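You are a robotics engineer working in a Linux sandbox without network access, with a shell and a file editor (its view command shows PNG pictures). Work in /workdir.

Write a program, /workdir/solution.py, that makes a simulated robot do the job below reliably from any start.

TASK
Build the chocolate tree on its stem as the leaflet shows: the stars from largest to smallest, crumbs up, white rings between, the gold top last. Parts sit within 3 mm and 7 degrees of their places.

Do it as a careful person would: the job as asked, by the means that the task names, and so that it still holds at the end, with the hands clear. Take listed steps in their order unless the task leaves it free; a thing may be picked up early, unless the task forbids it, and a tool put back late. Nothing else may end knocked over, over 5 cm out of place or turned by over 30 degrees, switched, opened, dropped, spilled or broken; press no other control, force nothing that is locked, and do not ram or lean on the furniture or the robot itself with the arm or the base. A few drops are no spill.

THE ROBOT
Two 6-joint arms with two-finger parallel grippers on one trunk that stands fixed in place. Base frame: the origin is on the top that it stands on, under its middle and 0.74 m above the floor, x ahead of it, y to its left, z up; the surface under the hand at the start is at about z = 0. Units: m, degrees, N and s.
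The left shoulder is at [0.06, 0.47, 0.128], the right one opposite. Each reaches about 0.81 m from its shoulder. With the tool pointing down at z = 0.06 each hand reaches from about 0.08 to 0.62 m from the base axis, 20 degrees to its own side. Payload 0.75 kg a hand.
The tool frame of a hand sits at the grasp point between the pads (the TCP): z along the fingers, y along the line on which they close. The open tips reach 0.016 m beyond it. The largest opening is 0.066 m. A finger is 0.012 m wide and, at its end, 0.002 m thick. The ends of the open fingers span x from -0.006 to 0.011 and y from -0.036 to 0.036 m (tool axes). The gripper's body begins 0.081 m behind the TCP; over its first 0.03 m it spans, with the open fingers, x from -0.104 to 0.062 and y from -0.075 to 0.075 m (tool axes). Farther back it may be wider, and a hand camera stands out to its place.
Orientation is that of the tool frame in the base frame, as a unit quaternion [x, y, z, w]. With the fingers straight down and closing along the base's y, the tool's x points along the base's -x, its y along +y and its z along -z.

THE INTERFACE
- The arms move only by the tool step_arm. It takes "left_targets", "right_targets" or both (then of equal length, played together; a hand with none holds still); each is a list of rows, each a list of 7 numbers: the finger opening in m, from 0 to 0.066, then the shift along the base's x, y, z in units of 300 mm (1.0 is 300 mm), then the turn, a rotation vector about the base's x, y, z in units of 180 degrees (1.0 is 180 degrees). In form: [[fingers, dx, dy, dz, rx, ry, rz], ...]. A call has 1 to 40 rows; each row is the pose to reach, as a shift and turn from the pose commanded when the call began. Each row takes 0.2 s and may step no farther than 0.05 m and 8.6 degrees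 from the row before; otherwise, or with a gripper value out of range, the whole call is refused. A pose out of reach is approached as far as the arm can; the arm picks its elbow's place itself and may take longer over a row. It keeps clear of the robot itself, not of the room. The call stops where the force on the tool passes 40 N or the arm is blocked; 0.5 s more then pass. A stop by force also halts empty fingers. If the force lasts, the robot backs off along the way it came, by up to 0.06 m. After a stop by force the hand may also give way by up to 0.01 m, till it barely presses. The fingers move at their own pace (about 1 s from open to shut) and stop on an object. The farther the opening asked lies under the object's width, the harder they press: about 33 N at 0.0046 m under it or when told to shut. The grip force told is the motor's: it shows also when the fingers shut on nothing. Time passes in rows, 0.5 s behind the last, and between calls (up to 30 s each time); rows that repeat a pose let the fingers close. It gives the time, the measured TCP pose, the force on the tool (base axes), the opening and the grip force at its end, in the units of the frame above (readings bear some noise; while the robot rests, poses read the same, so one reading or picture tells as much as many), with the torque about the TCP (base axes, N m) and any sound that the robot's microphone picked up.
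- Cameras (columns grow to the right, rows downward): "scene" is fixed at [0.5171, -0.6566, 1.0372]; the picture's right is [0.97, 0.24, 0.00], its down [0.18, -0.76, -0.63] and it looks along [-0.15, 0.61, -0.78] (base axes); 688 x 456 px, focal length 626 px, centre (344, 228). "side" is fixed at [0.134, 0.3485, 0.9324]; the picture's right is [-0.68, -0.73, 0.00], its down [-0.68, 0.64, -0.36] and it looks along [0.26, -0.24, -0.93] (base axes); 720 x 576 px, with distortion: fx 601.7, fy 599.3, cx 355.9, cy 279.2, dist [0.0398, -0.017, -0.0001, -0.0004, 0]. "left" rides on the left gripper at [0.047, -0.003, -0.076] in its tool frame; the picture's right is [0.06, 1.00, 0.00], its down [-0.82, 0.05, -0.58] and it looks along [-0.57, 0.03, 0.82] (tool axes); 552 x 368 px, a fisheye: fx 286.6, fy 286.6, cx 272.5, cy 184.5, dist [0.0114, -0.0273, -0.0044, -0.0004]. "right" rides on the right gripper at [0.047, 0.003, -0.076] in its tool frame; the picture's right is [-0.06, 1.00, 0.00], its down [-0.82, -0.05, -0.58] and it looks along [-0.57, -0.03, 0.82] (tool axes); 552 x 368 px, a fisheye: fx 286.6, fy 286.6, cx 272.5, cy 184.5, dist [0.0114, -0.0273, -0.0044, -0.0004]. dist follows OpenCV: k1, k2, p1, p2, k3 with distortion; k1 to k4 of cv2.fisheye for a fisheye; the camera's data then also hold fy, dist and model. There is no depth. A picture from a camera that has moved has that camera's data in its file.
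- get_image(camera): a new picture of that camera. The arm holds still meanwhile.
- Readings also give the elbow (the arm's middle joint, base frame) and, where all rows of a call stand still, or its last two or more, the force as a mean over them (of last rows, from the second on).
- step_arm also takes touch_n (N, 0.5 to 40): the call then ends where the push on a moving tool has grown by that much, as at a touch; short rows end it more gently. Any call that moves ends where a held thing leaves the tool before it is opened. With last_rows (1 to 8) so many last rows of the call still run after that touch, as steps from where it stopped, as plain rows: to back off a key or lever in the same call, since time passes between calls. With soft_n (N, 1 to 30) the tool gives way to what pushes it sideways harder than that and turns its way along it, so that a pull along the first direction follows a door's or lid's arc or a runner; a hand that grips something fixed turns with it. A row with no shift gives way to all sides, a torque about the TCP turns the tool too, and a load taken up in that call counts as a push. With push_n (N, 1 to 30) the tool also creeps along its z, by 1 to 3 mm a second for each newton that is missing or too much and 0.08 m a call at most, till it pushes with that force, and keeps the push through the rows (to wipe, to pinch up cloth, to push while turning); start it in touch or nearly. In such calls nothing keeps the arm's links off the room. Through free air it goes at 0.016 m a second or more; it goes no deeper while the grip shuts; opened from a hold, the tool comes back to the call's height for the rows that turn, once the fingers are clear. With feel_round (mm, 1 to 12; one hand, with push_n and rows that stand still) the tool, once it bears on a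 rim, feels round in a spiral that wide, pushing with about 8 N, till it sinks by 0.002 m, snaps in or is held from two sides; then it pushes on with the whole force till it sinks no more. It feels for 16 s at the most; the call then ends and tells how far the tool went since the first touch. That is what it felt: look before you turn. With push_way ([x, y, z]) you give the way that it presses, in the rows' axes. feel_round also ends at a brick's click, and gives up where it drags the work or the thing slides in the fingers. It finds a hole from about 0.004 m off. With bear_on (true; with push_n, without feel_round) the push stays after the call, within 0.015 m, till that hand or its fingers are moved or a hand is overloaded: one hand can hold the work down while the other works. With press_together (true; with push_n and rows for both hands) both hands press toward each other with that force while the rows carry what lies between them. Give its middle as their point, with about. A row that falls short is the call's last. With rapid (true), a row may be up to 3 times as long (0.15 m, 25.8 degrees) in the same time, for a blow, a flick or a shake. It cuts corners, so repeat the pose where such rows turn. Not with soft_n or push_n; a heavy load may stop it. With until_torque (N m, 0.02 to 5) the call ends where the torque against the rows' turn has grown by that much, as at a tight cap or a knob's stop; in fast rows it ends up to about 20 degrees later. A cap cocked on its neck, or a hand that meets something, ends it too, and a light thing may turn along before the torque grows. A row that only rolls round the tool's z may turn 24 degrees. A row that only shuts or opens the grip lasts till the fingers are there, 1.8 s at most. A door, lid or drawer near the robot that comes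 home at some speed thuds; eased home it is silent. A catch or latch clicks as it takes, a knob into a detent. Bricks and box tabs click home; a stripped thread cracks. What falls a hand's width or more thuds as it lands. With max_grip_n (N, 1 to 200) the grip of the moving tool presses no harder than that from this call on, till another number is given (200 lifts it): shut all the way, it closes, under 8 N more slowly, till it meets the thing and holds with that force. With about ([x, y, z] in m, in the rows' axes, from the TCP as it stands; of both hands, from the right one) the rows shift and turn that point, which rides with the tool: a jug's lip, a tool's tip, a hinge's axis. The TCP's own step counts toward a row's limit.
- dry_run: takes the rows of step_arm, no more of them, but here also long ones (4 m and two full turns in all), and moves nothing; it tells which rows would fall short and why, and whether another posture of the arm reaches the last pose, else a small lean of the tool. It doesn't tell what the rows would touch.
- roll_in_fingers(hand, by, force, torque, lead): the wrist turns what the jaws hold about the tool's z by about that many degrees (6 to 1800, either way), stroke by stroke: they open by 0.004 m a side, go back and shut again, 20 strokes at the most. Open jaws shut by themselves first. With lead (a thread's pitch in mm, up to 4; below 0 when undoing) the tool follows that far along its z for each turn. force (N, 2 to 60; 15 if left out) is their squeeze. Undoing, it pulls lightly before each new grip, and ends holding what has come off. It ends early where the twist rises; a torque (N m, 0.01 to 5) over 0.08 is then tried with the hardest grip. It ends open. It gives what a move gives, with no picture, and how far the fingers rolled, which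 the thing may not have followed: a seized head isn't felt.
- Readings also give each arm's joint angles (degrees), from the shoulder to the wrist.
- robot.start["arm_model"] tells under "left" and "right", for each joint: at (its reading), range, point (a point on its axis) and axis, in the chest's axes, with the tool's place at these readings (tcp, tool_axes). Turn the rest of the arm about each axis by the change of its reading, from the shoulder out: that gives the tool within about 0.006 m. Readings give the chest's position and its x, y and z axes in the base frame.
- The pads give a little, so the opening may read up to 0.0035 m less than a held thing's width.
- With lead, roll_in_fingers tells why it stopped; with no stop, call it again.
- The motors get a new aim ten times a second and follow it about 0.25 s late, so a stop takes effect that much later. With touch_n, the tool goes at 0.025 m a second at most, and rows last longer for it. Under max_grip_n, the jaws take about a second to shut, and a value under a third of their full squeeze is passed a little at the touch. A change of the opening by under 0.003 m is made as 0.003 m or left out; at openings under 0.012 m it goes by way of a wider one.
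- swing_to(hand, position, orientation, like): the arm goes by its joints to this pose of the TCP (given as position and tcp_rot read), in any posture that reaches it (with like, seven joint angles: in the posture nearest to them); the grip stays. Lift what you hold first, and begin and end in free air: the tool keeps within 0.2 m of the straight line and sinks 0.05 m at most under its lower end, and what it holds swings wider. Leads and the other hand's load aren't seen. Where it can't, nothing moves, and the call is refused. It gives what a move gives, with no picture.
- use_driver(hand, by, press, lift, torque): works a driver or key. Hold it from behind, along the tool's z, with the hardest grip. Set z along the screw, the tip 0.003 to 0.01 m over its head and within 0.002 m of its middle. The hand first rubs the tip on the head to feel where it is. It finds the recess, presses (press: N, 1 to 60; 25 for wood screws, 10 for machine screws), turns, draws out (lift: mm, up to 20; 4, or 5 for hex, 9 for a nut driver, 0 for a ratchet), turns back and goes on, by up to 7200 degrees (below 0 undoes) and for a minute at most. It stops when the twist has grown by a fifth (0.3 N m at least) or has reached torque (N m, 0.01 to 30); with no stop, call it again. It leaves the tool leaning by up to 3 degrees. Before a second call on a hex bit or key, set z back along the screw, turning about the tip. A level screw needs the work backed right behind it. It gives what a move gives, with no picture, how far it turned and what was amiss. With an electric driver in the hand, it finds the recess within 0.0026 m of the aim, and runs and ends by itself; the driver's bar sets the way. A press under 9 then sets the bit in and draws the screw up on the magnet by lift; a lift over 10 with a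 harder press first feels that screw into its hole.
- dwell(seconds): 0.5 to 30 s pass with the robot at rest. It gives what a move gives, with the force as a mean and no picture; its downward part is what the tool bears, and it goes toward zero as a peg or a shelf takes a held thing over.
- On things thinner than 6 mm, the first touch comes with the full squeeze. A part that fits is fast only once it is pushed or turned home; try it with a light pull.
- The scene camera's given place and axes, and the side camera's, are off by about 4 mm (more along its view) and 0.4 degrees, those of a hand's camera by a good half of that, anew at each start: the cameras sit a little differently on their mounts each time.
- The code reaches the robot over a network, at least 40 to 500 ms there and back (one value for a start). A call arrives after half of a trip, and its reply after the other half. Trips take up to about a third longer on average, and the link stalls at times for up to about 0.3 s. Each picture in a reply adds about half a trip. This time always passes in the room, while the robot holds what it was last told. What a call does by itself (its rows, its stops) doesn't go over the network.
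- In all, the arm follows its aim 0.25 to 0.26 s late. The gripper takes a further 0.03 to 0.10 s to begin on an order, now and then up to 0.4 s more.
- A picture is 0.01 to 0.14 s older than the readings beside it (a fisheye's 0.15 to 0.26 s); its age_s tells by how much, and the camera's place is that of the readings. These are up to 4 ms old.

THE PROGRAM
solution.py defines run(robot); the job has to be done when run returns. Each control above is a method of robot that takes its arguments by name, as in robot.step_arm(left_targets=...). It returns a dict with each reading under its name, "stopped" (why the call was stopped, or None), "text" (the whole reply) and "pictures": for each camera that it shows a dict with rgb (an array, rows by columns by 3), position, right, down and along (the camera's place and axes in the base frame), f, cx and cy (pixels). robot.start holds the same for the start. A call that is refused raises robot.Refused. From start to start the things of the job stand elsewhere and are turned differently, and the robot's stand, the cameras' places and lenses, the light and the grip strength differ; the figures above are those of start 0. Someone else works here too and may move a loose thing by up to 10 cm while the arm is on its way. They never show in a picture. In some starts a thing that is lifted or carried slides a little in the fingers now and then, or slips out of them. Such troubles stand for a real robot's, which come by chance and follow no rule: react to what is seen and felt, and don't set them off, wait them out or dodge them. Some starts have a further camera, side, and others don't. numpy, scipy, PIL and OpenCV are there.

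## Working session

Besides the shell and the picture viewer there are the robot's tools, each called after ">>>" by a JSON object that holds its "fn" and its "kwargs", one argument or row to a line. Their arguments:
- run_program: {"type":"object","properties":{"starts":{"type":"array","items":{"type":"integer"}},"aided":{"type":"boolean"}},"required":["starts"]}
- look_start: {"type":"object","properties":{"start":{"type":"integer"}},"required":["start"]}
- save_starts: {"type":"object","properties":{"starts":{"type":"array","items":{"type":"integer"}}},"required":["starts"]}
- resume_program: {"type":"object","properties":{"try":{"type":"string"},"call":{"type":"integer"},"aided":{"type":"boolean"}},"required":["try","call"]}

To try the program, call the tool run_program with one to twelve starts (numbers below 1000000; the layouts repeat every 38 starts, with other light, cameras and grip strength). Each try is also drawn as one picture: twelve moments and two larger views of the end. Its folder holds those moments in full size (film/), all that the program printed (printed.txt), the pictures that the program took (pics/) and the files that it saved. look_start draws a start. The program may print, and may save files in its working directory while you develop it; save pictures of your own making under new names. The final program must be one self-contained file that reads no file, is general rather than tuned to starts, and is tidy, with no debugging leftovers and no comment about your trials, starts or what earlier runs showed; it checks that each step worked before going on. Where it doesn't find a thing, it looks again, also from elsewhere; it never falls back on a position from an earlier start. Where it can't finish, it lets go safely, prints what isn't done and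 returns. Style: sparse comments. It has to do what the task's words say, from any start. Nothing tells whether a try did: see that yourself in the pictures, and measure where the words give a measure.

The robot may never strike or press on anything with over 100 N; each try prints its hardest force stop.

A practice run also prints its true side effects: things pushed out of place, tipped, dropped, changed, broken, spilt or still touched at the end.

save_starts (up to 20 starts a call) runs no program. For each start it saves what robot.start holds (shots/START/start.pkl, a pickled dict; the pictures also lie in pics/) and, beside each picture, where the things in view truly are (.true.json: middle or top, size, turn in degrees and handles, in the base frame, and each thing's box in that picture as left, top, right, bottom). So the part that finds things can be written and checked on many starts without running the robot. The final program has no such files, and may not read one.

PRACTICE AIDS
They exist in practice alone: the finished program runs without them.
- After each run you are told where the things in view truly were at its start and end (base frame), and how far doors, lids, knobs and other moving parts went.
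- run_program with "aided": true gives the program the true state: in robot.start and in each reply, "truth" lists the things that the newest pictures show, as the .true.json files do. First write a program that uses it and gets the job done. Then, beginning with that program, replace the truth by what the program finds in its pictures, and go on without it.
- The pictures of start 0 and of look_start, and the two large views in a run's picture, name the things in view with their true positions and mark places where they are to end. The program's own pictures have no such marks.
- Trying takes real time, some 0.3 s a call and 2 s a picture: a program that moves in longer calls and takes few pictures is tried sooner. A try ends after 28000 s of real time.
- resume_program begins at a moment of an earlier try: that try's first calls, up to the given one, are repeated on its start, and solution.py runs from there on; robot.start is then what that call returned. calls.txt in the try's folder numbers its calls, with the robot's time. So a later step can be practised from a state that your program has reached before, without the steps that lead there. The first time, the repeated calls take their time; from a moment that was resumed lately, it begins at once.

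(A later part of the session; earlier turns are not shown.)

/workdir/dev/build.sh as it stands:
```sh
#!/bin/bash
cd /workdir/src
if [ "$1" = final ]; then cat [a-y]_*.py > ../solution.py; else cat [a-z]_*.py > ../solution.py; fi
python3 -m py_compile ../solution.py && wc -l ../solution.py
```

```bash
cd /workdir; cat src/e_job.py
```

```text
# ---------------------------------------------------------------- the job

# Upright cylinders (x, y, radius, top) that stand for the robot's trunk and shoulders.
ROBOT = [(0, 0, .058, .08), (-.02, 0, .035, 1), *[(.06, y, radius, top) for y in (-.47, .47)
                                                   for radius, top in ((.11, .02), (.085, .2))]]
PALM = -.066    # in the tool frame; the stem's tip must stay short of it
FIRM = spread(.5, .3, .3, .3, .3, .5)


def lowest(part):
    """How far down the stem a part can be taken that has this pose in the tool frame."""
    length = (PALM - part[2, 3]) / part[2, 2]
    passes_in_front = part[0, 3] + length * part[0, 2] > .060
    return 0.0 if passes_in_front else STEM_TIP - length


@dataclass
class Plan:
    cost: float
    arm: Arm = None
    thing: Thing = None
    grip: Grip = None
    grasp: np.ndarray = None    # the tool's pose in the thing's frame
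    pick_turn: float = 0.0      # of the thing's frame, by its symmetry
    spot: np.ndarray = None     # its pose on the table, if it is not to go on the stem yet


def cheapest(plans):
    return min(plans, key=lambda plan: plan.cost, default=Plan(np.inf))


class Builder:
    def __init__(self, robot):
        self.arms = [Arm(robot, 'left'), Arm(robot, 'right')]
        self.tree = Tree()
        self.leaflet = None
        self.loose = []
        self.aim = None     # the tool's pose in the grasp or placing that is under way
        self.failed = []    # such poses that came to nothing
        self.ghosts = []    # things that a close look did not find

    # ---- getting about

    def posts(self, skip=None):
        x, y = self.tree.pose[:2, 3]
        posts = [(x, y, .008, STEM_TIP), *[(*apply(self.tree.pose, np.array([a, b, 0]))[:2], .03, .01)
                                           for a in (-.042, 0, .042) for b in (-.042, 0, .042)]]
        posts += [(x, y, part.kind.radius, part.pose[2, 3] + part.kind.height) for part in self.tree.stack]
        return ROBOT + posts + [(*thing.pose[:2, 3], thing.kind.radius, thing.kind.height)
                                for thing in self.loose if thing is not skip]

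    def room(self, points, posts):
        """The least distance from these points to the posts and to the leaflet."""
        room = [np.maximum(norm(points[:, :2] - (x, y), axis=1) - radius, points[:, 2] - top).min()
                for x, y, radius, top in posts]
        if self.leaflet is not None:
            x, y, z = apply(inv(self.leaflet), points).T
            face = z * np.cos(LEAFLET_SLOPE) - x * np.sin(LEAFLET_SLOPE)
            room.append(np.max([face, abs(y) - LEAFLET.radius, z - LEAFLET.height, x - .2], axis=0).min() - .003)
        return min(room, default=np.inf)

    def travel(self, arm, T):
        """Up, across over all things and round the leaflet, and down to T."""
        height = CRUISE + (arm.grip.pinch[2] if arm.held else 0)
        above = arm.within_reach(shift(z=.015) @ T)
        start, end = arm.lifted(arm.tool, height), arm.lifted(above, height)
        points = gripper_points(OPEN)
        if arm.held:
            points = np.vstack([points, *(corners for _, corners in moved(arm.held.pose, arm.held.kind.pieces))])
        ways = arm.way(start, end, .03)
        for back in (0, .05, .1, .15):
            middle = shift(x=-back) @ ways[(len(ways) - 1) // 2]
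            if all(self.room(apply(T, points), []) > .02 for T in arm.way(start, middle, .03) + arm.way(middle, end, .03)):
                break
        else:
            back = 0
        arm.move(start, *([middle] if back else []), end, above)
        arm.settle(T)

    def lookouts(self, arm):
        ys = (.44, .33, .22, .11) if arm.side > 0 else (-.36, -.25, -.14, -.03)
        return [arm.within_reach(hand((.25, y, .28), -90 * DEG * arm.side, -10 * DEG)) for y in ys]

    def park(self, arm):
        spot = self.lookouts(arm)[0]
        if apart(arm.tool, spot) > .03:
            self.travel(arm, spot)

    def use(self, arm):
        for other in self.arms:
            if other is not arm:
                self.park(other)

    # ---- looking round

    def look_from(self, arm, poses):
        self.use(arm)
        views = []
        for T in poses:
            T = arm.within_reach(T)
            if np.isfinite(arm.strain(T)) and self.room(apply(T, gripper_points(OPEN)), ROBOT) > .02:
                self.travel(arm, T)
                views.append((arm, arm.look()))
        return views

    def look_further(self):
        return [view for arm in self.arms for view in self.look_from(arm, [
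            hand((x, y * arm.side, .29), heading * DEG * arm.side, -8 * DEG)
            for x, y, heading in ((.38, .42, -30), (.33, .28, -45), (.24, .1, -50), (.16, .1, -100), (.14, .24, -120))])]

    def sightings(self, views):
        return [(arm, view, T) for arm, view in views if (T := self.tree.find(view, arm.load(view))) is not None]

    def get_bearings(self):
        views = []
        for arm in reversed(self.arms):
            found = self.look_from(arm, self.lookouts(arm))
            change = np.median([gap(arm.mount, view.true_mount()) for _, view in found], axis=0)
            arm.mount = shift(*change[:3]) @ pose(arm.mount[:3, 3], (turn(*change[3:]) @ arm.mount)[:3, :3])
            for _, view in found:
                view.mount = arm.mount
                view.stand_at(view.tool)
            views += found
        if not self.sightings(views):
            views += self.look_further()
        seen = self.sightings(views)
        if not seen:
            raise Trouble('the stem is nowhere to be seen')
        self.tree.pose = calibrate(seen)
        for arm in self.arms:
            middle = self.tree.pose[:3, 3] + (0, 0, .03)
            found = self.look_from(arm, [arm.watching(middle, arm.heading + swing * DEG, tilt, height)
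                                         for swing, tilt, height in ((-45, -10, .22), (0, 10, .18), (45, -10, .22),
                                                                     (45, 15, .17), (0, -12, .2), (-45, 15, .17))])
            seen += self.sightings(found)
            views += found
        self.tree.pose = calibrate(seen)
        for arm, view in views:
            view.stand_at(arm.chain(view.joints + arm.offsets)[0])
        self.leaflet = find_leaflet([view for _, view in views])
        self.map_parts(views)

    def wanted(self):
        """The kinds that should lie on the table."""
        kinds = [kind for kind, _ in ORDER[len(self.tree.stack):]]
        for arm in self.arms:
            if arm.held:
                kinds.remove(arm.held.kind)
        return kinds

    def on_table(self, thing):
        """False for the leaflet's prints and for what is on the stem."""
        return apart(thing.pose, self.tree.pose) > .04 and self.room(thing.pose[None, :3, 3], ROBOT) > 0

    def map_parts(self, views):
        """Lets the views vote on where the loose parts are. Returns the kinds that they do not show."""
        def same(a, b):
            return a.kind is b.kind and apart(a.pose, b.pose) < .018

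        def votes(group):
            doubt = 1 + 9 * sum(same(group[0], ghost) for ghost in self.ghosts)
            return sum(thing.score - .55 for thing in group) / doubt

        wanted, groups = self.wanted(), []
        for _, view in views:
            for thing in filter(self.on_table, find_parts(view, list(dict.fromkeys(wanted)), within=.36)):
                group = next((group for group in groups if same(group[0], thing)), None)
                if group:
                    group.append(thing)
                else:
                    groups.append([thing])
        self.loose, missing = [], list(wanted)
        for group in sorted(groups, key=votes, reverse=True):
            best = max(group, key=lambda thing: thing.score)
            if best.kind in wanted and all(apart(best.pose, other.pose) > .02 for other in self.loose):
                wanted.remove(best.kind)
                self.loose.append(best)
                if votes(group) > .28:
                    missing.remove(best.kind)
        return missing

    def survey(self):
        """Finds the stem and the loose parts anew."""
        views = []
        for further in (False, True):
            views += self.look_further() if further else [
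                view for arm in self.arms for view in self.look_from(arm, self.lookouts(arm))]
            seen = self.sightings(views)
            if seen:
                _, _, T = min(seen, key=lambda sighting: apart(sighting[1].tool, sighting[2]))
                self.tree.pose = flat(*T[:2, 3], yaw_of(T))
                if not self.map_parts(views):
                    return
        if not seen:
            raise Trouble('the stem is nowhere to be seen')

    # ---- planning

    def easiest(self, arm, frame, period, grasp, opening, rise, posts):
        """The least cost of a grasp at this frame and of lifting from there, and the frame's turn for that."""
        best = (np.inf, 0.0)
        points = gripper_points(opening)
        tools = [(angle, frame @ turn(z=angle) @ grasp) for angle in np.arange(0, 359 * DEG, period or 20 * DEG)]
        for angle, T in sorted(tools, key=lambda pair: abs(arm.heading_of(pair[1]) - arm.bearing(pair[1]))):
            if abs(arm.heading_of(T) - arm.heading) > 110 * DEG:
                continue
            top = arm.lifted(T, CRUISE)
            room = min(self.room(apply(pose((T + t * (top - T))[:3, 3], T[:3, :3]), points), posts) for t in (0, .25, .5))
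            cost = (max(0, .025 - room) / .008) ** 2
            cost += 2 * sum(norm(gap(T, other) / spread(25, 25, 25, 6, 6, 25)) < 1 for other in self.failed)
            if room > 0 and cost + ((arm.heading_of(T) - arm.bearing(T)) / (100 * DEG)) ** 2 < best[0]:
                best = min(best, (cost + max(arm.strain(T), arm.strain(shift(z=rise) @ T)), angle))
        return best

    def onto_stem(self, arm, kind, grip, grasp):
        seat = self.tree.pose @ self.tree.seat()
        if lowest(inv(grasp)) > self.tree.height() + .024:
            return np.inf, 0.0
        return self.easiest(arm, seat, kind.period, grasp, grip.opening, STEM_TIP + .025 - seat[2, 3], ROBOT)

    def best_plan(self, thing, arms, spot=None):
        """The easiest way to take the thing to the stem, or to a spot on the table."""
        kind, posts, best = thing.kind, self.posts(thing), Plan(np.inf)
        for arm, grip in product(arms, kind.grips):
            for rank, tilt in enumerate(grip.tilts):
                grasp = hand(grip.pinch, 0, tilt * DEG)
                cost = grip.cost + rank * (1 + (spot is None and tilt > 0 and not grip.pinch[0])) / 2
                if cost >= best.cost:
                    continue
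                place, place_turn = (self.onto_stem(arm, kind, grip, grasp) if spot is None else
                                     self.easiest(arm, spot, kind.period, grasp, grip.opening, .05, posts))
                if cost + place < best.cost:
                    pick, pick_turn = self.easiest(arm, thing.pose, kind.period, grasp, grip.opening, .07, posts)
                    if cost + place + pick < best.cost:
                        best = Plan(cost + place + pick, arm, thing, grip, grasp, pick_turn,
                                    None if spot is None else spot @ turn(z=place_turn))
        return best

    def free_spots(self, thing):
        """Clear places on the table, those first that both arms reach best."""
        posts, spots = self.posts(thing), []
        for x, y in product(np.arange(.11, .46, .02), np.arange(-.3, .31, .02)):
            room = self.room(np.array([(x, y, 0.0)]), posts) - thing.kind.radius
            far = max(norm(arm.pivots[0, :2] - (x, y)) for arm in self.arms)
            if room > .02:
                spots.append((far + 2 * max(0, .05 - room) + max(0, .15 - apart(shift(x, y), self.tree.pose)), x, y))
        chosen = []
        for _, x, y in sorted(spots):
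            if all(apart(shift(x, y), other) > .05 for other in chosen):
                chosen.append(shift(x, y))
        return chosen

    def relay_plans(self, thing):
        """An arm sets the thing down where it can be taken to the stem with more ease."""
        lying = thing.pose
        for spot in self.free_spots(thing)[:4]:
            spot = spot @ turn(z=sum(arm.bearing(spot) for arm in self.arms) / 2 + 90 * DEG)
            plan = self.best_plan(thing, self.arms, spot)
            thing.pose = spot
            plan.cost += self.best_plan(thing, self.arms).cost + 2
            thing.pose = lying
            yield plan

    def plan(self, kind):
        things = [thing for thing in self.loose if thing.kind is kind]
        if not things:
            raise Trouble(f'the {kind.name} is nowhere to be seen')
        best = cheapest(self.best_plan(thing, self.arms) for thing in things)
        if best.cost > 4:
            best = cheapest([best, *(plan for thing in things for plan in self.relay_plans(thing))])
        if not np.isfinite(best.cost):
            raise Trouble(f'the {kind.name} is out of reach')
        return best

    # ---- picking up and putting down

    def take_hold(self, plan, frame, others=()):
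        arm, kind, grip = plan.arm, plan.thing.kind, plan.grip
        hover = shift(z=kind.height - grip.pinch[2] + .010)
        arm.move(shift(z=.015) @ hover @ frame @ plan.grasp)
        for attempt in range(5):
            arm.settle(hover @ frame @ plan.grasp, 2)
            fit = arm.look().fit(kind.pieces, frame, spread(4, 4, 3, .3, .3, 4 if kind.period else .01), 12, others)
            if fit.score < .5:
                raise Trouble(f'the {kind.name} is no longer in its place')
            frame = fit.pose
            off = gap(arm.tool, hover @ frame @ plan.grasp)
            if abs(off[2]) > .012:
                raise Trouble(f'the hand does not get down to the {kind.name}')
            if norm(off[:2]) < .0012 + .0003 * attempt and norm(off[3:]) < 1.5 * DEG:
                break
        arm.set_jaws(grip.opening)
        if not arm.sink(FINGERTIP, apply(frame, np.array(grip.pinch)), .001):
            raise Trouble(f'the hand does not get down to the {kind.name}')
        arm.held, arm.grip = Thing(kind, inv(arm.tool) @ frame), grip
        arm.set_jaws(0.0)
        if not arm.holds():
            raise Trouble(f'the fingers did not close on the {kind.name}')

    def pick(self, plan):
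        arm, thing, kind = plan.arm, plan.thing, plan.thing.kind
        self.use(arm)
        frame = thing.pose @ turn(z=plan.pick_turn)
        arm.jaws, self.aim = OPEN, frame @ plan.grasp
        self.travel(arm, shift(z=.07) @ self.aim)
        found = find_parts(arm.look(), [kind], frame, .03)
        if not found:
            self.ghosts.append(thing)
            raise Trouble(f'the {kind.name} is no longer in its place')
        seen = min(found, key=lambda other: apart(other.pose, frame)).pose
        twisted = wrap(yaw_of(seen) - yaw_of(frame), kind.period) if kind.period else 0
        if abs(twisted) > 20 * DEG:
            raise Trouble(f'the {kind.name} has been turned')
        self.take_hold(plan, flat(*seen[:2, 3], yaw_of(frame) + twisted, seen[2, 3]))
        self.loose.remove(thing)
        arm.move(shift(z=.04) @ arm.tool, pace=.012)
        self.see_held(arm, arm.look(), spread(2, 2, 1, 1, 1, 3))

    def see_held(self, arm, view, sigma, others=()):
        """Follows the held part, which may have slid or swung between the fingers."""
        if not arm.holds():
            raise Trouble(f'the {arm.held.kind.name} slipped out of the fingers')
        pinch = shift(*arm.grip.pinch)
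        pieces, guess = moved(inv(pinch), arm.held.kind.pieces), view.tool @ arm.held.pose @ pinch
        fit = view.fit(pieces, guess, sigma, 8, others)
        if fit.score < .75:
            slid = [shift(x * MM, 0, z * MM) @ turn(y=swing * DEG) for x, z, swing in
                    ((0, 0, 0), (0, -4, 0), (6, 0, 0), (-6, 0, 0), (0, 0, 12), (0, 0, -12), (0, 0, 28))]
            best = max((view.fit(pieces, guess @ T, spread(4, .5, 3, .5, 6, .5), 14, others) for T in slid),
                       key=lambda other: other.score)
            if best.score > max(.7, fit.score + .15) and best.points > .6 * fit.points:
                fit = best
        if fit.score > .55:
            arm.held.pose = inv(view.tool) @ fit.pose @ inv(pinch)

    def put_down(self, arm, spot):
        thing = arm.held
        self.aim = spot @ inv(thing.pose)
        self.travel(arm, shift(z=.025) @ self.aim)
        self.see_held(arm, arm.look(), FIRM)
        arm.sink(thing.pose[:3, 3], spot[:3, 3], .0015)
        lying = arm.tool @ thing.pose
        self.loose.append(Thing(thing.kind, flat(*lying[:2, 3], yaw_of(lying))))
        arm.let_go()
        arm.move(arm.within_reach(shift(z=.05) @ arm.tool), pace=.01)

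    def set_aside(self, arm):
        thing, grasp = arm.held, inv(arm.held.pose)
        options = [(*self.easiest(arm, spot, 0, grasp, arm.grip.opening, .05, self.posts()), spot)
                   for spot in self.free_spots(thing)[:12]]
        cost, angle, spot = min(options, key=lambda option: option[0], default=(np.inf, 0, None))
        if not np.isfinite(cost):
            raise Trouble(f'there is no room to set the {thing.kind.name} down')
        self.put_down(arm, spot @ turn(z=angle))

    # ---- on the stem

    def see_tree(self, arm, sigma, reach):
        """Updates the tree's pose and returns the held part's in the tree's frame."""
        view = arm.look()
        part = Thing(arm.held.kind, inv(self.tree.pose) @ view.tool @ arm.held.pose)
        pieces = self.tree.pieces(part)
        fit = view.fit(pieces, self.tree.pose, sigma, reach, arm.load(view))
        if fit.score > .5:
            self.tree.pose = fit.pose
        elif part.pose[2, 3] > STEM_TIP - .005:
            raise Trouble('the stem is no longer in its place')
        self.see_held(arm, view, FIRM, moved(self.tree.pose, pieces))
        return inv(self.tree.pose) @ arm.tool @ arm.held.pose

    def thread(self, arm, place_turn):
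        kind, yaw = arm.held.kind, yaw_of(self.tree.seat()) + place_turn

        def over(height, back=0.0):
            return self.tree.pose @ flat(0, 0, yaw, height) @ shift(x=-back) @ inv(arm.held.pose)

        self.use(arm)
        self.aim = over(self.tree.height())
        self.travel(arm, over(STEM_TIP + .03, .05 + arm.grip.pinch[0]))
        self.see_tree(arm, spread(15, 15, 10, 1, 1, 4), 20)
        arm.move(over(STEM_TIP + .02), pace=.012)
        for attempt in range(7):
            arm.settle(over(STEM_TIP + .008), 3)
            part = self.see_tree(arm, spread(3, 3, 2, .2, .2, 1), 8)
            if norm(part[:2, 3]) < .0012 + .0002 * attempt and norm(rotvec(turn(z=-yaw) @ part)) < 1.5 * DEG:
                break
        if norm(part[:2, 3]) > .0025:
            raise Trouble(f'the {kind.name} does not come to rest over the stem')
        first, bottom = STEM_TIP - .005, max(self.tree.height() + .0015, lowest(arm.held.pose))
        for height in np.linspace(first, bottom, 2 + int((first - bottom) / .035)):
            arm.sink(arm.held.pose[:3, 3], apply(self.tree.pose, np.array([0, 0, height])), .001 if height == bottom else .004)
            part = self.see_tree(arm, spread(3, 3, 2, .3, .3, 1), 8)
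            if part[2, 3] > height + .007:
                raise Trouble(f'the {kind.name} does not go down the stem')
        self.leave_stem(arm)

    def leave_stem(self, arm):
        arm.let_go()
        arm.move(shift(z=STEM_TIP + .012 + arm.grip.pinch[2] - apply(arm.tool, FINGERTIP)[2]) @ arm.tool, pace=.012)

    def measure(self, view, parts, part):
        """Finds how a part sits among the other parts on the stem. False if it is not there."""
        others = moved(self.tree.pose, self.tree.pieces(part, [other for other in parts if other is not part]))
        fits = []
        for angle in np.arange(0, part.kind.period - DEG, 15 * DEG) if part.kind.period else [0]:
            fits.append(view.fit(part.kind.pieces, self.tree.pose @ part.pose @ turn(z=angle),
                                 spread(.5, .5, 2, 1, 1, 6 if part.kind.period else .01), 8, others))
            if fits[0].score > .8:
                break
        fit = max(fits, key=lambda other: other.score)
        if fit.score > .55:
            part.pose = flat(0, 0, yaw_of(inv(self.tree.pose) @ fit.pose), part.pose[2, 3])
        return fit.score > .55

    def see_stack(self, arm, parts):
        self.use(arm)
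        arm.jaws = OPEN
        self.travel(arm, arm.watching(self.tree.pose[:3, 3] + (0, 0, .05), arm.bearing(self.tree.pose), 15, CRUISE))
        view = arm.look()
        fit = view.fit(self.tree.pieces(parts[-1], parts[:-1]), self.tree.pose, spread(8, 8, 5, 1, 1, 3), 14,
                       moved(self.tree.pose @ parts[-1].pose, parts[-1].kind.pieces))
        if fit.score < .5:
            raise Trouble('the stem is no longer in its place')
        self.tree.pose = fit.pose
        return [self.measure(view, parts, part) for part in parts[:-3:-1]][0]

    def inspect(self, arm):
        """Looks whether the next part is on the stem, and if so adds it to the stack."""
        parts = [*self.tree.stack, Thing(ORDER[len(self.tree.stack)][0], self.tree.seat())]
        if self.see_stack(arm, parts):
            self.tree.stack, self.failed = parts, []
        return self.tree.stack is parts

    def straighten(self, part, error):
        """Turns a part on the stem back by its error."""
        frame, kind, plans = self.tree.pose @ part.pose, part.kind, []
        for arm, grip in product(self.arms, kind.grips):
            for rank, tilt in enumerate(grip.tilts):
                grasp = hand(grip.pinch, 0, tilt * DEG)
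                if lowest(inv(grasp)) < part.pose[2, 3]:
                    cost, angle = self.easiest(arm, frame, kind.period, grasp, grip.opening, .07, ROBOT)
                    plans.append(Plan(cost + grip.cost + rank, arm, part, grip, grasp, angle))
        plan = cheapest(plans)
        if not np.isfinite(plan.cost):
            raise Trouble(f'the {kind.name} is out of reach')
        arm = plan.arm
        self.see_stack(arm, self.tree.stack)
        frame = self.tree.pose @ part.pose @ turn(z=plan.pick_turn)
        self.aim = frame @ plan.grasp
        self.travel(arm, shift(z=.05) @ self.aim)
        self.take_hold(plan, frame, moved(self.tree.pose, self.tree.pieces(part, [
            other for other in self.tree.stack if other is not part])))
        arm.held, start = None, arm.tool
        axis = shift(*(start @ inv(plan.grasp))[:3, 3])
        arm.move(*(shift(z=.001) @ axis @ turn(z=-error * share) @ inv(axis) @ start for share in (.25, .5, .75, 1)), pace=.004)
        self.leave_stem(arm)
        part.pose = part.pose @ turn(z=-error)
        self.see_stack(arm, self.tree.stack)

    # ---- step by step

    def advance(self):
        kind = ORDER[len(self.tree.stack)][0]
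        arm = next((arm for arm in self.arms if arm.held), None)
        if arm is None:
            plan = self.plan(kind)
            self.pick(plan)
            arm = plan.arm
            if plan.spot is not None:
                return self.put_down(arm, plan.spot)
        cost, place_turn = self.onto_stem(arm, kind, arm.grip, inv(arm.held.pose))
        if not np.isfinite(cost):
            return self.set_aside(arm)
        self.thread(arm, place_turn)
        if not self.inspect(arm):
            raise Trouble(f'the {kind.name} is not in its place on the stem')

    def recover(self):
        """Lifts the hands clear and takes stock."""
        if self.aim is not None:
            self.failed.append(self.aim)
            self.aim = None
        for arm in self.arms:
            if arm.jaws == 0 and not arm.holds():
                arm.let_go()
            arm.move(arm.lifted(arm.tool, CRUISE + .025), pace=.012)
            if not arm.held:
                arm.set_jaws(OPEN)
        self.survey()
        if len(self.loose) < len(self.wanted()) and not any(arm.held for arm in self.arms):
            self.inspect(min(self.arms, key=lambda arm: apart(shift(*arm.pivots[0]), self.tree.pose)))

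    def build(self):
        self.get_bearings()
        troubles, troubled = 0, False
        while True:
            try:
                if troubled:
                    self.recover()
                    troubled = False
                askew = self.tree.askew(4 * DEG)
                if askew and askew[-1][0] in self.tree.stack[-2:] and not any(arm.held for arm in self.arms):
                    self.straighten(*askew[-1])
                elif len(self.tree.stack) < len(ORDER):
                    self.advance()
                else:
                    break
            except Trouble:
                troubles, troubled = troubles + 1, True
                if troubles > 4:
                    raise
        for arm in self.arms:
            self.park(arm)


def run(robot):
    builder = Builder(robot)
    try:
        builder.build()
    except Trouble as trouble:
        print('Not done:', trouble)
```

```bash
cd /workdir; cat src/z_debug.py; cat dev/t5.py; ls dev runs | head -100
```

```text
# ================= development only
import pickle, time, traceback
np.set_printoptions(suppress=True, linewidth=220, precision=1)
KK = np.array([1e3] * 3 + [1 / DEG] * 3)
LOG = open('log.txt', 'w'); STATE = {'n': 0, 't': 0, 'fits': [], 'views': [], 'depth': 0, 'truth': {}}


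def log(*a):
    print('%5.0f' % STATE['t'], *a, file=LOG, flush=True)


def p6(T):
    return np.r_[T[:3, 3], rotvec(T @ turn(z=-yaw_of(T)))[:2], yaw_of(T)] * KK


def hook(cls, name, before=None, after=None):
    f = getattr(cls, name)

    def g(self, *a, **k):
        if before: before(self, *a, **k)
        r = f(self, *a, **k)
        if after: after(self, r, *a, **k)
        return r
    setattr(cls, name, g)


class Spy:
    def __init__(s, robot):
        s.robot, s.start, s.Refused = robot, robot.start, robot.Refused; s.calls = 0

    def __getattr__(s, name):
        def call(**k):
            r = getattr(s.robot, name)(**k); s.calls += 1
            STATE['t'] = r.get('time_s', STATE['t']); STATE['last'] = r; STATE['calls'] = s.calls
            if r.get('stopped'): log('STOPPED call', s.calls, r['stopped'])
            if name == 'step_arm':
                h = 'left' if 'left_targets' in k else 'right'; STATE['force'] = np.array(r[h + '_force'])
                for line in r['text'].split('\n'):
                    if 'sound' in line.lower() or 'heard' in line.lower(): log('SOUND', line[:200])
            if name == 'get_image':
                STATE['n'] += 1; STATE['pic'] = {a: b for a, b in r['pictures'][k['camera']].items() if a != 'rgb'}
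            for t in r.get('truth', []):
                if 'centre' not in t: continue
                known = STATE['truth'].setdefault(t['name'], []); c = np.r_[np.array(t['centre']) * 1e3, t.get('tilt', 0) / 2]
                b = STATE.get('b'); mine = b and any(a.held and norm(apply(a.tool @ a.held.pose, np.array([0, 0, a.held.kind.height / 2])) * 1e3 - c[:3]) < 25 for a in b.arms)
                if not mine and all(norm(c - o) > 2.5 for o in known):
                    if len(known) >= (4 if 'ring' in t['name'] else 1) or 'stem' in t['name']: log('TRUTH', t['name'], c[:3], t['yaw'], t.get('tilt'))
                    known.append(c)
            return r
        return call


def after_look(arm, view):
    view.n = STATE['n']; b = STATE['b']
    STATE['views'].append(dict(n=view.n, arm=arm.name, pic=STATE['pic'], tool=view.tool, mount=view.mount, opening=view.opening, joints=arm.joints,
                               tree=b.tree.pose, stack=[(t.kind.name, t.pose) for t in b.tree.stack], call=STATE['calls'], truth=STATE['last'].get('truth'),
                               held=arm.held and (arm.held.kind.name, arm.held.pose)))


def after_fit(view, fit, pieces, guess, sigma, reach=8., others=()):
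    import sys
    who = sys._getframe(2).f_code.co_name
    if who in ('find', 'true_mount', 'find_parts', 'find_leaflet', '<genexpr>') or not hasattr(view, 'n'): return
    STATE['fits'].append((view.n, who, moved(fit.pose, pieces), list(others), fit.score))
    log('   #%d %s c%d n%d s%.2f' % (view.n, who, pieces[0][0], fit.points, fit.score), gap(guess, fit.pose) * KK)


hook(Arm, 'look', after=after_look)
hook(View, 'fit', after=after_fit)
hook(Arm, 'settle', after=lambda s, r, T, *a: log('   settle', gap(T, s.tool) * KK) if a else None)
hook(Arm, 'set_jaws', before=lambda s, w: STATE.update(T0=s.tool), after=lambda s, r, w, **k: log('   grip', w, s.opening, STATE['last'][s.name + '_grip_force'], gap(STATE['T0'], s.tool) * KK))
hook(Builder, 'get_bearings', after=lambda s, r: log('bearings', [a.offsets / DEG for a in s.arms], 'tree', p6(s.tree.pose), 'leaflet', s.leaflet is not None and p6(s.leaflet)))
hook(Builder, 'map_parts', after=lambda s, r, *a, **k: log('map', [(t.kind.name, np.round(p6(t.pose)[[0, 1, 2, 5]]).tolist()) for t in s.loose]))
hook(Builder, 'plan', after=lambda s, p, k: log('PLAN call', STATE['calls'], k.name, p.arm.name, p.grip.width, 'tilt %.0f cost %.1f' % (np.degrees(np.arctan2(p.grasp[0, 2], -p.grasp[2, 2])), p.cost), p6(p.thing.pose)[:2], p.spot is not None and p6(p.spot)[:2]))
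hook(Builder, 'pick', after=lambda s, r, p: log(' held off nominal', p6(p.grasp @ p.arm.held.pose)))
hook(Arm, 'sink', before=lambda s, *a: STATE.update(c0=STATE['calls']), after=lambda s, r, p, g, w: log('   sink', r, STATE['calls'] - STATE['c0'], (apply(s.tool, p) - g) * 1e3, 'F', STATE['force']))
hook(Builder, 'straighten', before=lambda s, part, e: log('STRAIGHTEN', part.kind.name, e / DEG))
hook(Builder, 'see_stack', after=lambda s, r, arm, parts: log(' STACK', r, [(p.kind.name, round(yaw_of(p.pose) / DEG, 1)) for p in parts[-2:]]))
hook(Builder, 'see_tree', after=lambda s, r, *a, **k: log('  part in tree', p6(r), 'F', STATE['force']))
hook(Builder, 'inspect', after=lambda s, r, arm: log(' INSPECT', r, len(s.tree.stack), s.tree.stack and p6(s.tree.stack[-1].pose), 'tree', p6(s.tree.pose)))
hook(Trouble, '__init__', before=lambda s, *a: (log('TROUBLE call', STATE.get('calls'), *a), STATE.setdefault('troubles', []).append(a[0][:70])))
_calibrate = calibrate


def calibrate(seen):
    T = _calibrate(seen)
    g = np.array([gap(arm.chain(v.joints + arm.offsets)[0], T @ inv(P) @ v.tool) * KK for arm, v, P in seen])
    log('calib', [a.name[0] for a, _, _ in seen].count('l'), len(seen), 'rms', np.sqrt((g ** 2).mean(0)), 'max', abs(g).max(0))
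    return T


_run = run
hook(Builder, '__init__', after=lambda s, r, robot: STATE.update(b=s))


def run(robot):
    t0 = time.time()
    try:
        _run(Spy(robot))
    except Exception:
        log(traceback.format_exc()); print(traceback.format_exc()[-600:])
    log('real', time.time() - t0, 'cpu', time.process_time(), 'pics', STATE['n'], 'calls', STATE.get('calls'))
    b = STATE.get('b'); print('stack', len(b.tree.stack), 't', STATE['t'], 'troubles', STATE.get('troubles'))
    pickle.dump((STATE['views'], STATE['fits']), open('log.pkl', 'wb'))
from lib import *
import time,sys
class R:
    def __init__(s,d): s.start=d
for s in range(int(sys.argv[1]),38,2):
    b=Builder(R(load(s))); TH=things(truth(s)); t0=time.time()
    T=[T for k,T in TH if k is STAND][0]; b.tree.pose=flat(*T[:2,3],90*DEG+wrap(yaw_of(T)-90*DEG,90*DEG))
    b.loose=[Thing(k,T) for k,T in TH if k is not STAND]; out=[]
    lf=[t for t in truth(s) if 'leaflet' in t['name']][0]; b.leaflet=flat(*lf['centre'][:2],(lf['yaw']+90)*DEG)@shift(x=-.096)
    while len(b.tree.stack)<10 and len(out)<20:
        kind=ORDER[len(b.tree.stack)][0]
        try: p=b.plan(kind)
        except Trouble as e: out.append('XX'); b.tree.stack.append(Thing(kind,b.tree.seat())); continue
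        out.append('%s%d:%.1f%s'%(p.arm.name[0],round(np.degrees(np.arctan2(p.grasp[0,2],-p.grasp[2,2]))),p.cost,'' if p.spot is None else '>'))
        if p.spot is None: b.loose.remove(p.thing); b.tree.stack.append(Thing(kind,b.tree.seat()))
        else: p.thing.pose=p.spot
    print(s,' '.join(out),'%.0fs'%(time.time()-t0),flush=True)
dev:
an1.py
an2.pkl
an2.py
an3.py
an4.py
an5.py
an6.pkl
an6.py
an7.py
an8.py
base.py
build.sh
common.py
desc.py
exp1.py
leaf.py
lib.py
o0.txt
o1.txt
o2.txt
q1.py
q2.py
q3.py
q4.py
q5.py
q6.py
q7.py
q8.py
reg.py
sc.py
sheet.py
sheet_hand.jpg
sheet_scene_0.jpg
sheet_scene_1.jpg
sheet_scene_2.jpg
sheet_scene_3.jpg
sheet_side_0.jpg
sheet_side_1.jpg
sheet_side_2.jpg
sheet_side_3.jpg
show.py
show2.py
slides.py
src_008
t1.py
t2.py
t3.py
t4.py
t5.py
t6.py
t7.py
t8.py
v.jpg
v.png
v0.jpg
vis0.py
yaws.py

runs:
002_start1
004_start0
005_start0
006_start0
007_start15
007_start3
007_start37
008_start2
008_start3
009_start2
009_start3
009_start4
009_start5
009_start6
009_start7
009_start8
009_start9
010_start2
010_start5
010_start8
```

```bash
cd /workdir/dev; ./build.sh; (timeout 560 python3 t5.py 0 > o0.txt 2>&1 &) ; timeout 560 python3 t5.py 1 > o1.txt 2>&1; sleep 5; cat o0.txt o1.txt
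```

```text
1357 ../solution.py
0 l13:0.3 l-6:0.0 l11:0.0 l-6:0.1 l4:0.1 r-6:2.3> l-6:0.0 r8:3.2> l-8:0.0 r16:3.7> l-6:0.0 l-8:0.1 r-8:2.2> l-8:0.2 26s
2 l13:0.2 l-6:0.0 r11:0.1 r-6:0.2 l-8:1.0 l-6:0.3 r-8:0.0 r-6:0.3 l-8:0.1 r-8:0.7 3s
4 r13:0.1 r-6:0.0 r11:0.1 r-6:0.0 l4:0.6 r-6:0.6 r-8:0.1 l16:3.0 l16:3.2 r-8:0.2 7s
6 l13:0.4 l-6:0.0 l11:0.0 l-6:0.0 l-8:1.0 l-6:0.4 r-8:2.6> l-8:0.4 l8:2.8 l-8:0.0 r-8:2.5> l-8:0.0 6s
8 l13:0.3 l-6:0.0 r11:0.1 l-6:0.1 l4:0.3 r8:2.9 r8:2.8 r8:2.9 l-8:1.6 r16:3.2 7s
10 l13:0.5 l-6:0.0 l11:0.2 l-6:0.4 l4:0.7 l-6:1.8 r-8:2.2> l-8:0.0 l16:3.4 l-8:0.4 l0:0.8 8s
12 l13:0.2 r-6:0.0 r11:0.2 r-6:0.0 l-8:1.0 l-6:0.6 r-8:0.0 l8:2.3 l-8:0.7 r-8:0.3 4s
14 l13:0.3 l-6:0.1 r11:0.0 r-6:0.5 l4:1.2 r-6:0.5 r-8:1.0 r0:0.7 l-8:0.4 r0:1.1 5s
16 l13:0.5 l-6:0.0 r11:0.1 l-6:0.0 l4:0.5 r8:2.4 r8:2.4 r8:2.4 l-8:0.1 r-8:2.7> l-8:0.2 7s
18 l13:0.4 l-6:0.0 l11:0.5 l-6:0.8 l4:0.9 l8:2.2 r-8:2.1> l-8:0.0 r-6:2.0> l-6:0.0 l-8:0.6 r-8:2.2> l-8:0.1 13s
20 l13:0.4 l-6:0.2 l11:0.2 l-6:0.4 l-8:1.1 l8:2.0 l8:2.0 l16:3.9 l-8:0.1 r-8:2.2> l-8:0.1 8s
22 l13:0.4 l-6:0.0 r11:0.1 l-6:0.0 l-8:1.1 r0:1.3 r0:1.2 r8:2.4 l-8:0.1 r8:2.5 4s
24 l13:0.3 l-6:0.0 l11:0.1 l-6:0.0 l-8:1.0 l0:0.6 r-8:2.1> l-8:0.0 l16:3.0 l-8:0.1 r8:3.2> l-8:0.0 8s
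26 r13:0.2 r-6:0.0 r11:0.0 r-6:0.4 l12:0.8 r16:3.0 r-8:0.0 l16:3.3 l16:3.7 r-8:0.3 9s
28 l13:0.5 l-6:0.0 l11:0.2 l0:1.2 l-8:1.1 l0:2.0 r-8:2.1> l-8:0.0 r0:2.6> l-6:0.0 l-8:0.1 r-8:2.8> l-8:0.1 12s
30 l13:0.4 l-6:0.0 r11:0.1 l-6:0.1 l-8:1.1 l-6:1.3 r0:2.0 r-6:1.7 l-8:0.3 r8:3.2 4s
32 l13:0.3 l-6:0.0 r11:0.0 l-6:0.0 l-8:1.1 r0:0.6 r0:0.6 r0:0.6 l-8:0.1 r0:2.2 5s
1 l13:0.2 l-6:0.0 l11:0.1 l-6:1.2 l-8:1.0 l8:2.0 l16:3.5 l16:3.6 l-8:0.8 r8:3.5> l-8:0.3 7s
3 l13:0.4 r-6:0.4 r11:0.3 l0:0.5 l4:0.7 l-6:1.2 r-8:0.1 r0:1.4 l0:0.6 r-8:0.2 4s
5 l13:0.5 l-6:0.4 l11:0.0 l16:3.2 l-8:1.9 r16:3.3 r16:3.5 r16:3.5 l0:0.7 r-8:2.9> l0:0.7 9s
7 r13:0.1 r-6:0.1 r11:0.1 r-6:0.8 l12:0.9 l16:3.2 r-8:0.3 l16:3.2 l16:3.6 r-8:0.8 8s
9 r13:0.3 r-6:0.4 r11:0.1 l0:0.6 l4:0.2 r0:0.7 r-8:0.5 l0:2.9 l0:0.7 r0:0.9 5s
11 r13:0.1 r-6:0.0 l11:0.1 r-6:0.0 l-8:1.2 l-6:0.1 r-8:0.1 l-6:0.1 l0:0.7 r-8:0.2 3s
13 l13:0.2 r-6:0.0 r11:0.1 l-6:0.0 l4:0.2 l-6:0.1 r-8:0.1 r-6:0.1 l-8:0.0 r-8:0.3 4s
15 l13:0.4 l-6:0.0 l11:0.0 l0:1.8 l4:0.2 r16:3.1 r16:3.8 r16:3.4 l-8:0.1 r16:3.6 7s
17 l13:0.3 r0:1.4 r11:0.1 l8:2.0 l4:0.2 l8:2.0 r0:1.3 r-6:2.4 l8:2.3 r8:3.3 8s
19 l13:0.3 l-6:0.0 r11:0.3 r-6:0.0 l4:0.0 l-6:0.2 r-8:0.1 r-6:0.6 l-8:0.1 r0:1.1 5s
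21 l13:0.4 l-6:0.1 l11:0.0 l-6:2.8 l-8:1.1 r-6:2.0> l-6:0.0 r-8:2.3> l-8:0.0 r-6:2.0> l-6:0.0 l-8:0.1 r-8:2.4> l-8:0.1 23s
23 l13:0.5 l-6:0.0 l11:0.2 l-6:0.1 l-8:1.1 r8:2.4 r8:2.5 r8:2.6 l-8:0.1 r-8:2.8> l-8:0.1 7s
25 l13:0.2 r-6:0.0 r11:0.1 l-6:0.0 l-8:1.1 r-6:0.0 r-8:0.0 l-6:0.1 l-8:0.0 r-8:0.2 2s
27 l13:0.4 l-6:0.0 l11:0.7 l-6:0.7 l4:0.2 l16:3.8 r-8:2.5> l-8:0.3 r-6:2.0> l-6:0.0 l-8:0.0 l16:3.6 14s
29 l13:0.3 l-6:0.0 l11:0.0 l-6:0.1 l-8:1.1 l-6:0.1 l16:3.7 l16:3.0 l-8:0.3 r-8:2.2> l-8:0.1 6s
31 r13:0.2 l-6:0.1 r11:0.1 l-6:0.8 l-8:1.1 r8:2.8 r8:3.0 r8:2.8 l-8:0.1 r16:3.5 7s
33 l13:0.5 l-6:0.0 l11:0.0 l-6:0.1 l-8:1.1 l-6:0.2 r16:3.6 r16:3.4 l-8:0.1 r16:3.5 5s
35 l13:0.2 l-6:0.2 r11:0.3 r-6:0.4 l-8:1.3 r-6:1.0 r-8:1.0 r0:1.0 l-8:0.3 r-8:0.6 5s
37 l13:0.2 l-6:0.0 r11:0.0 l-6:0.0 l4:0.1 r8:2.0 r-8:1.9 r8:2.0 l-8:0.1 r8:2.4 5s
```

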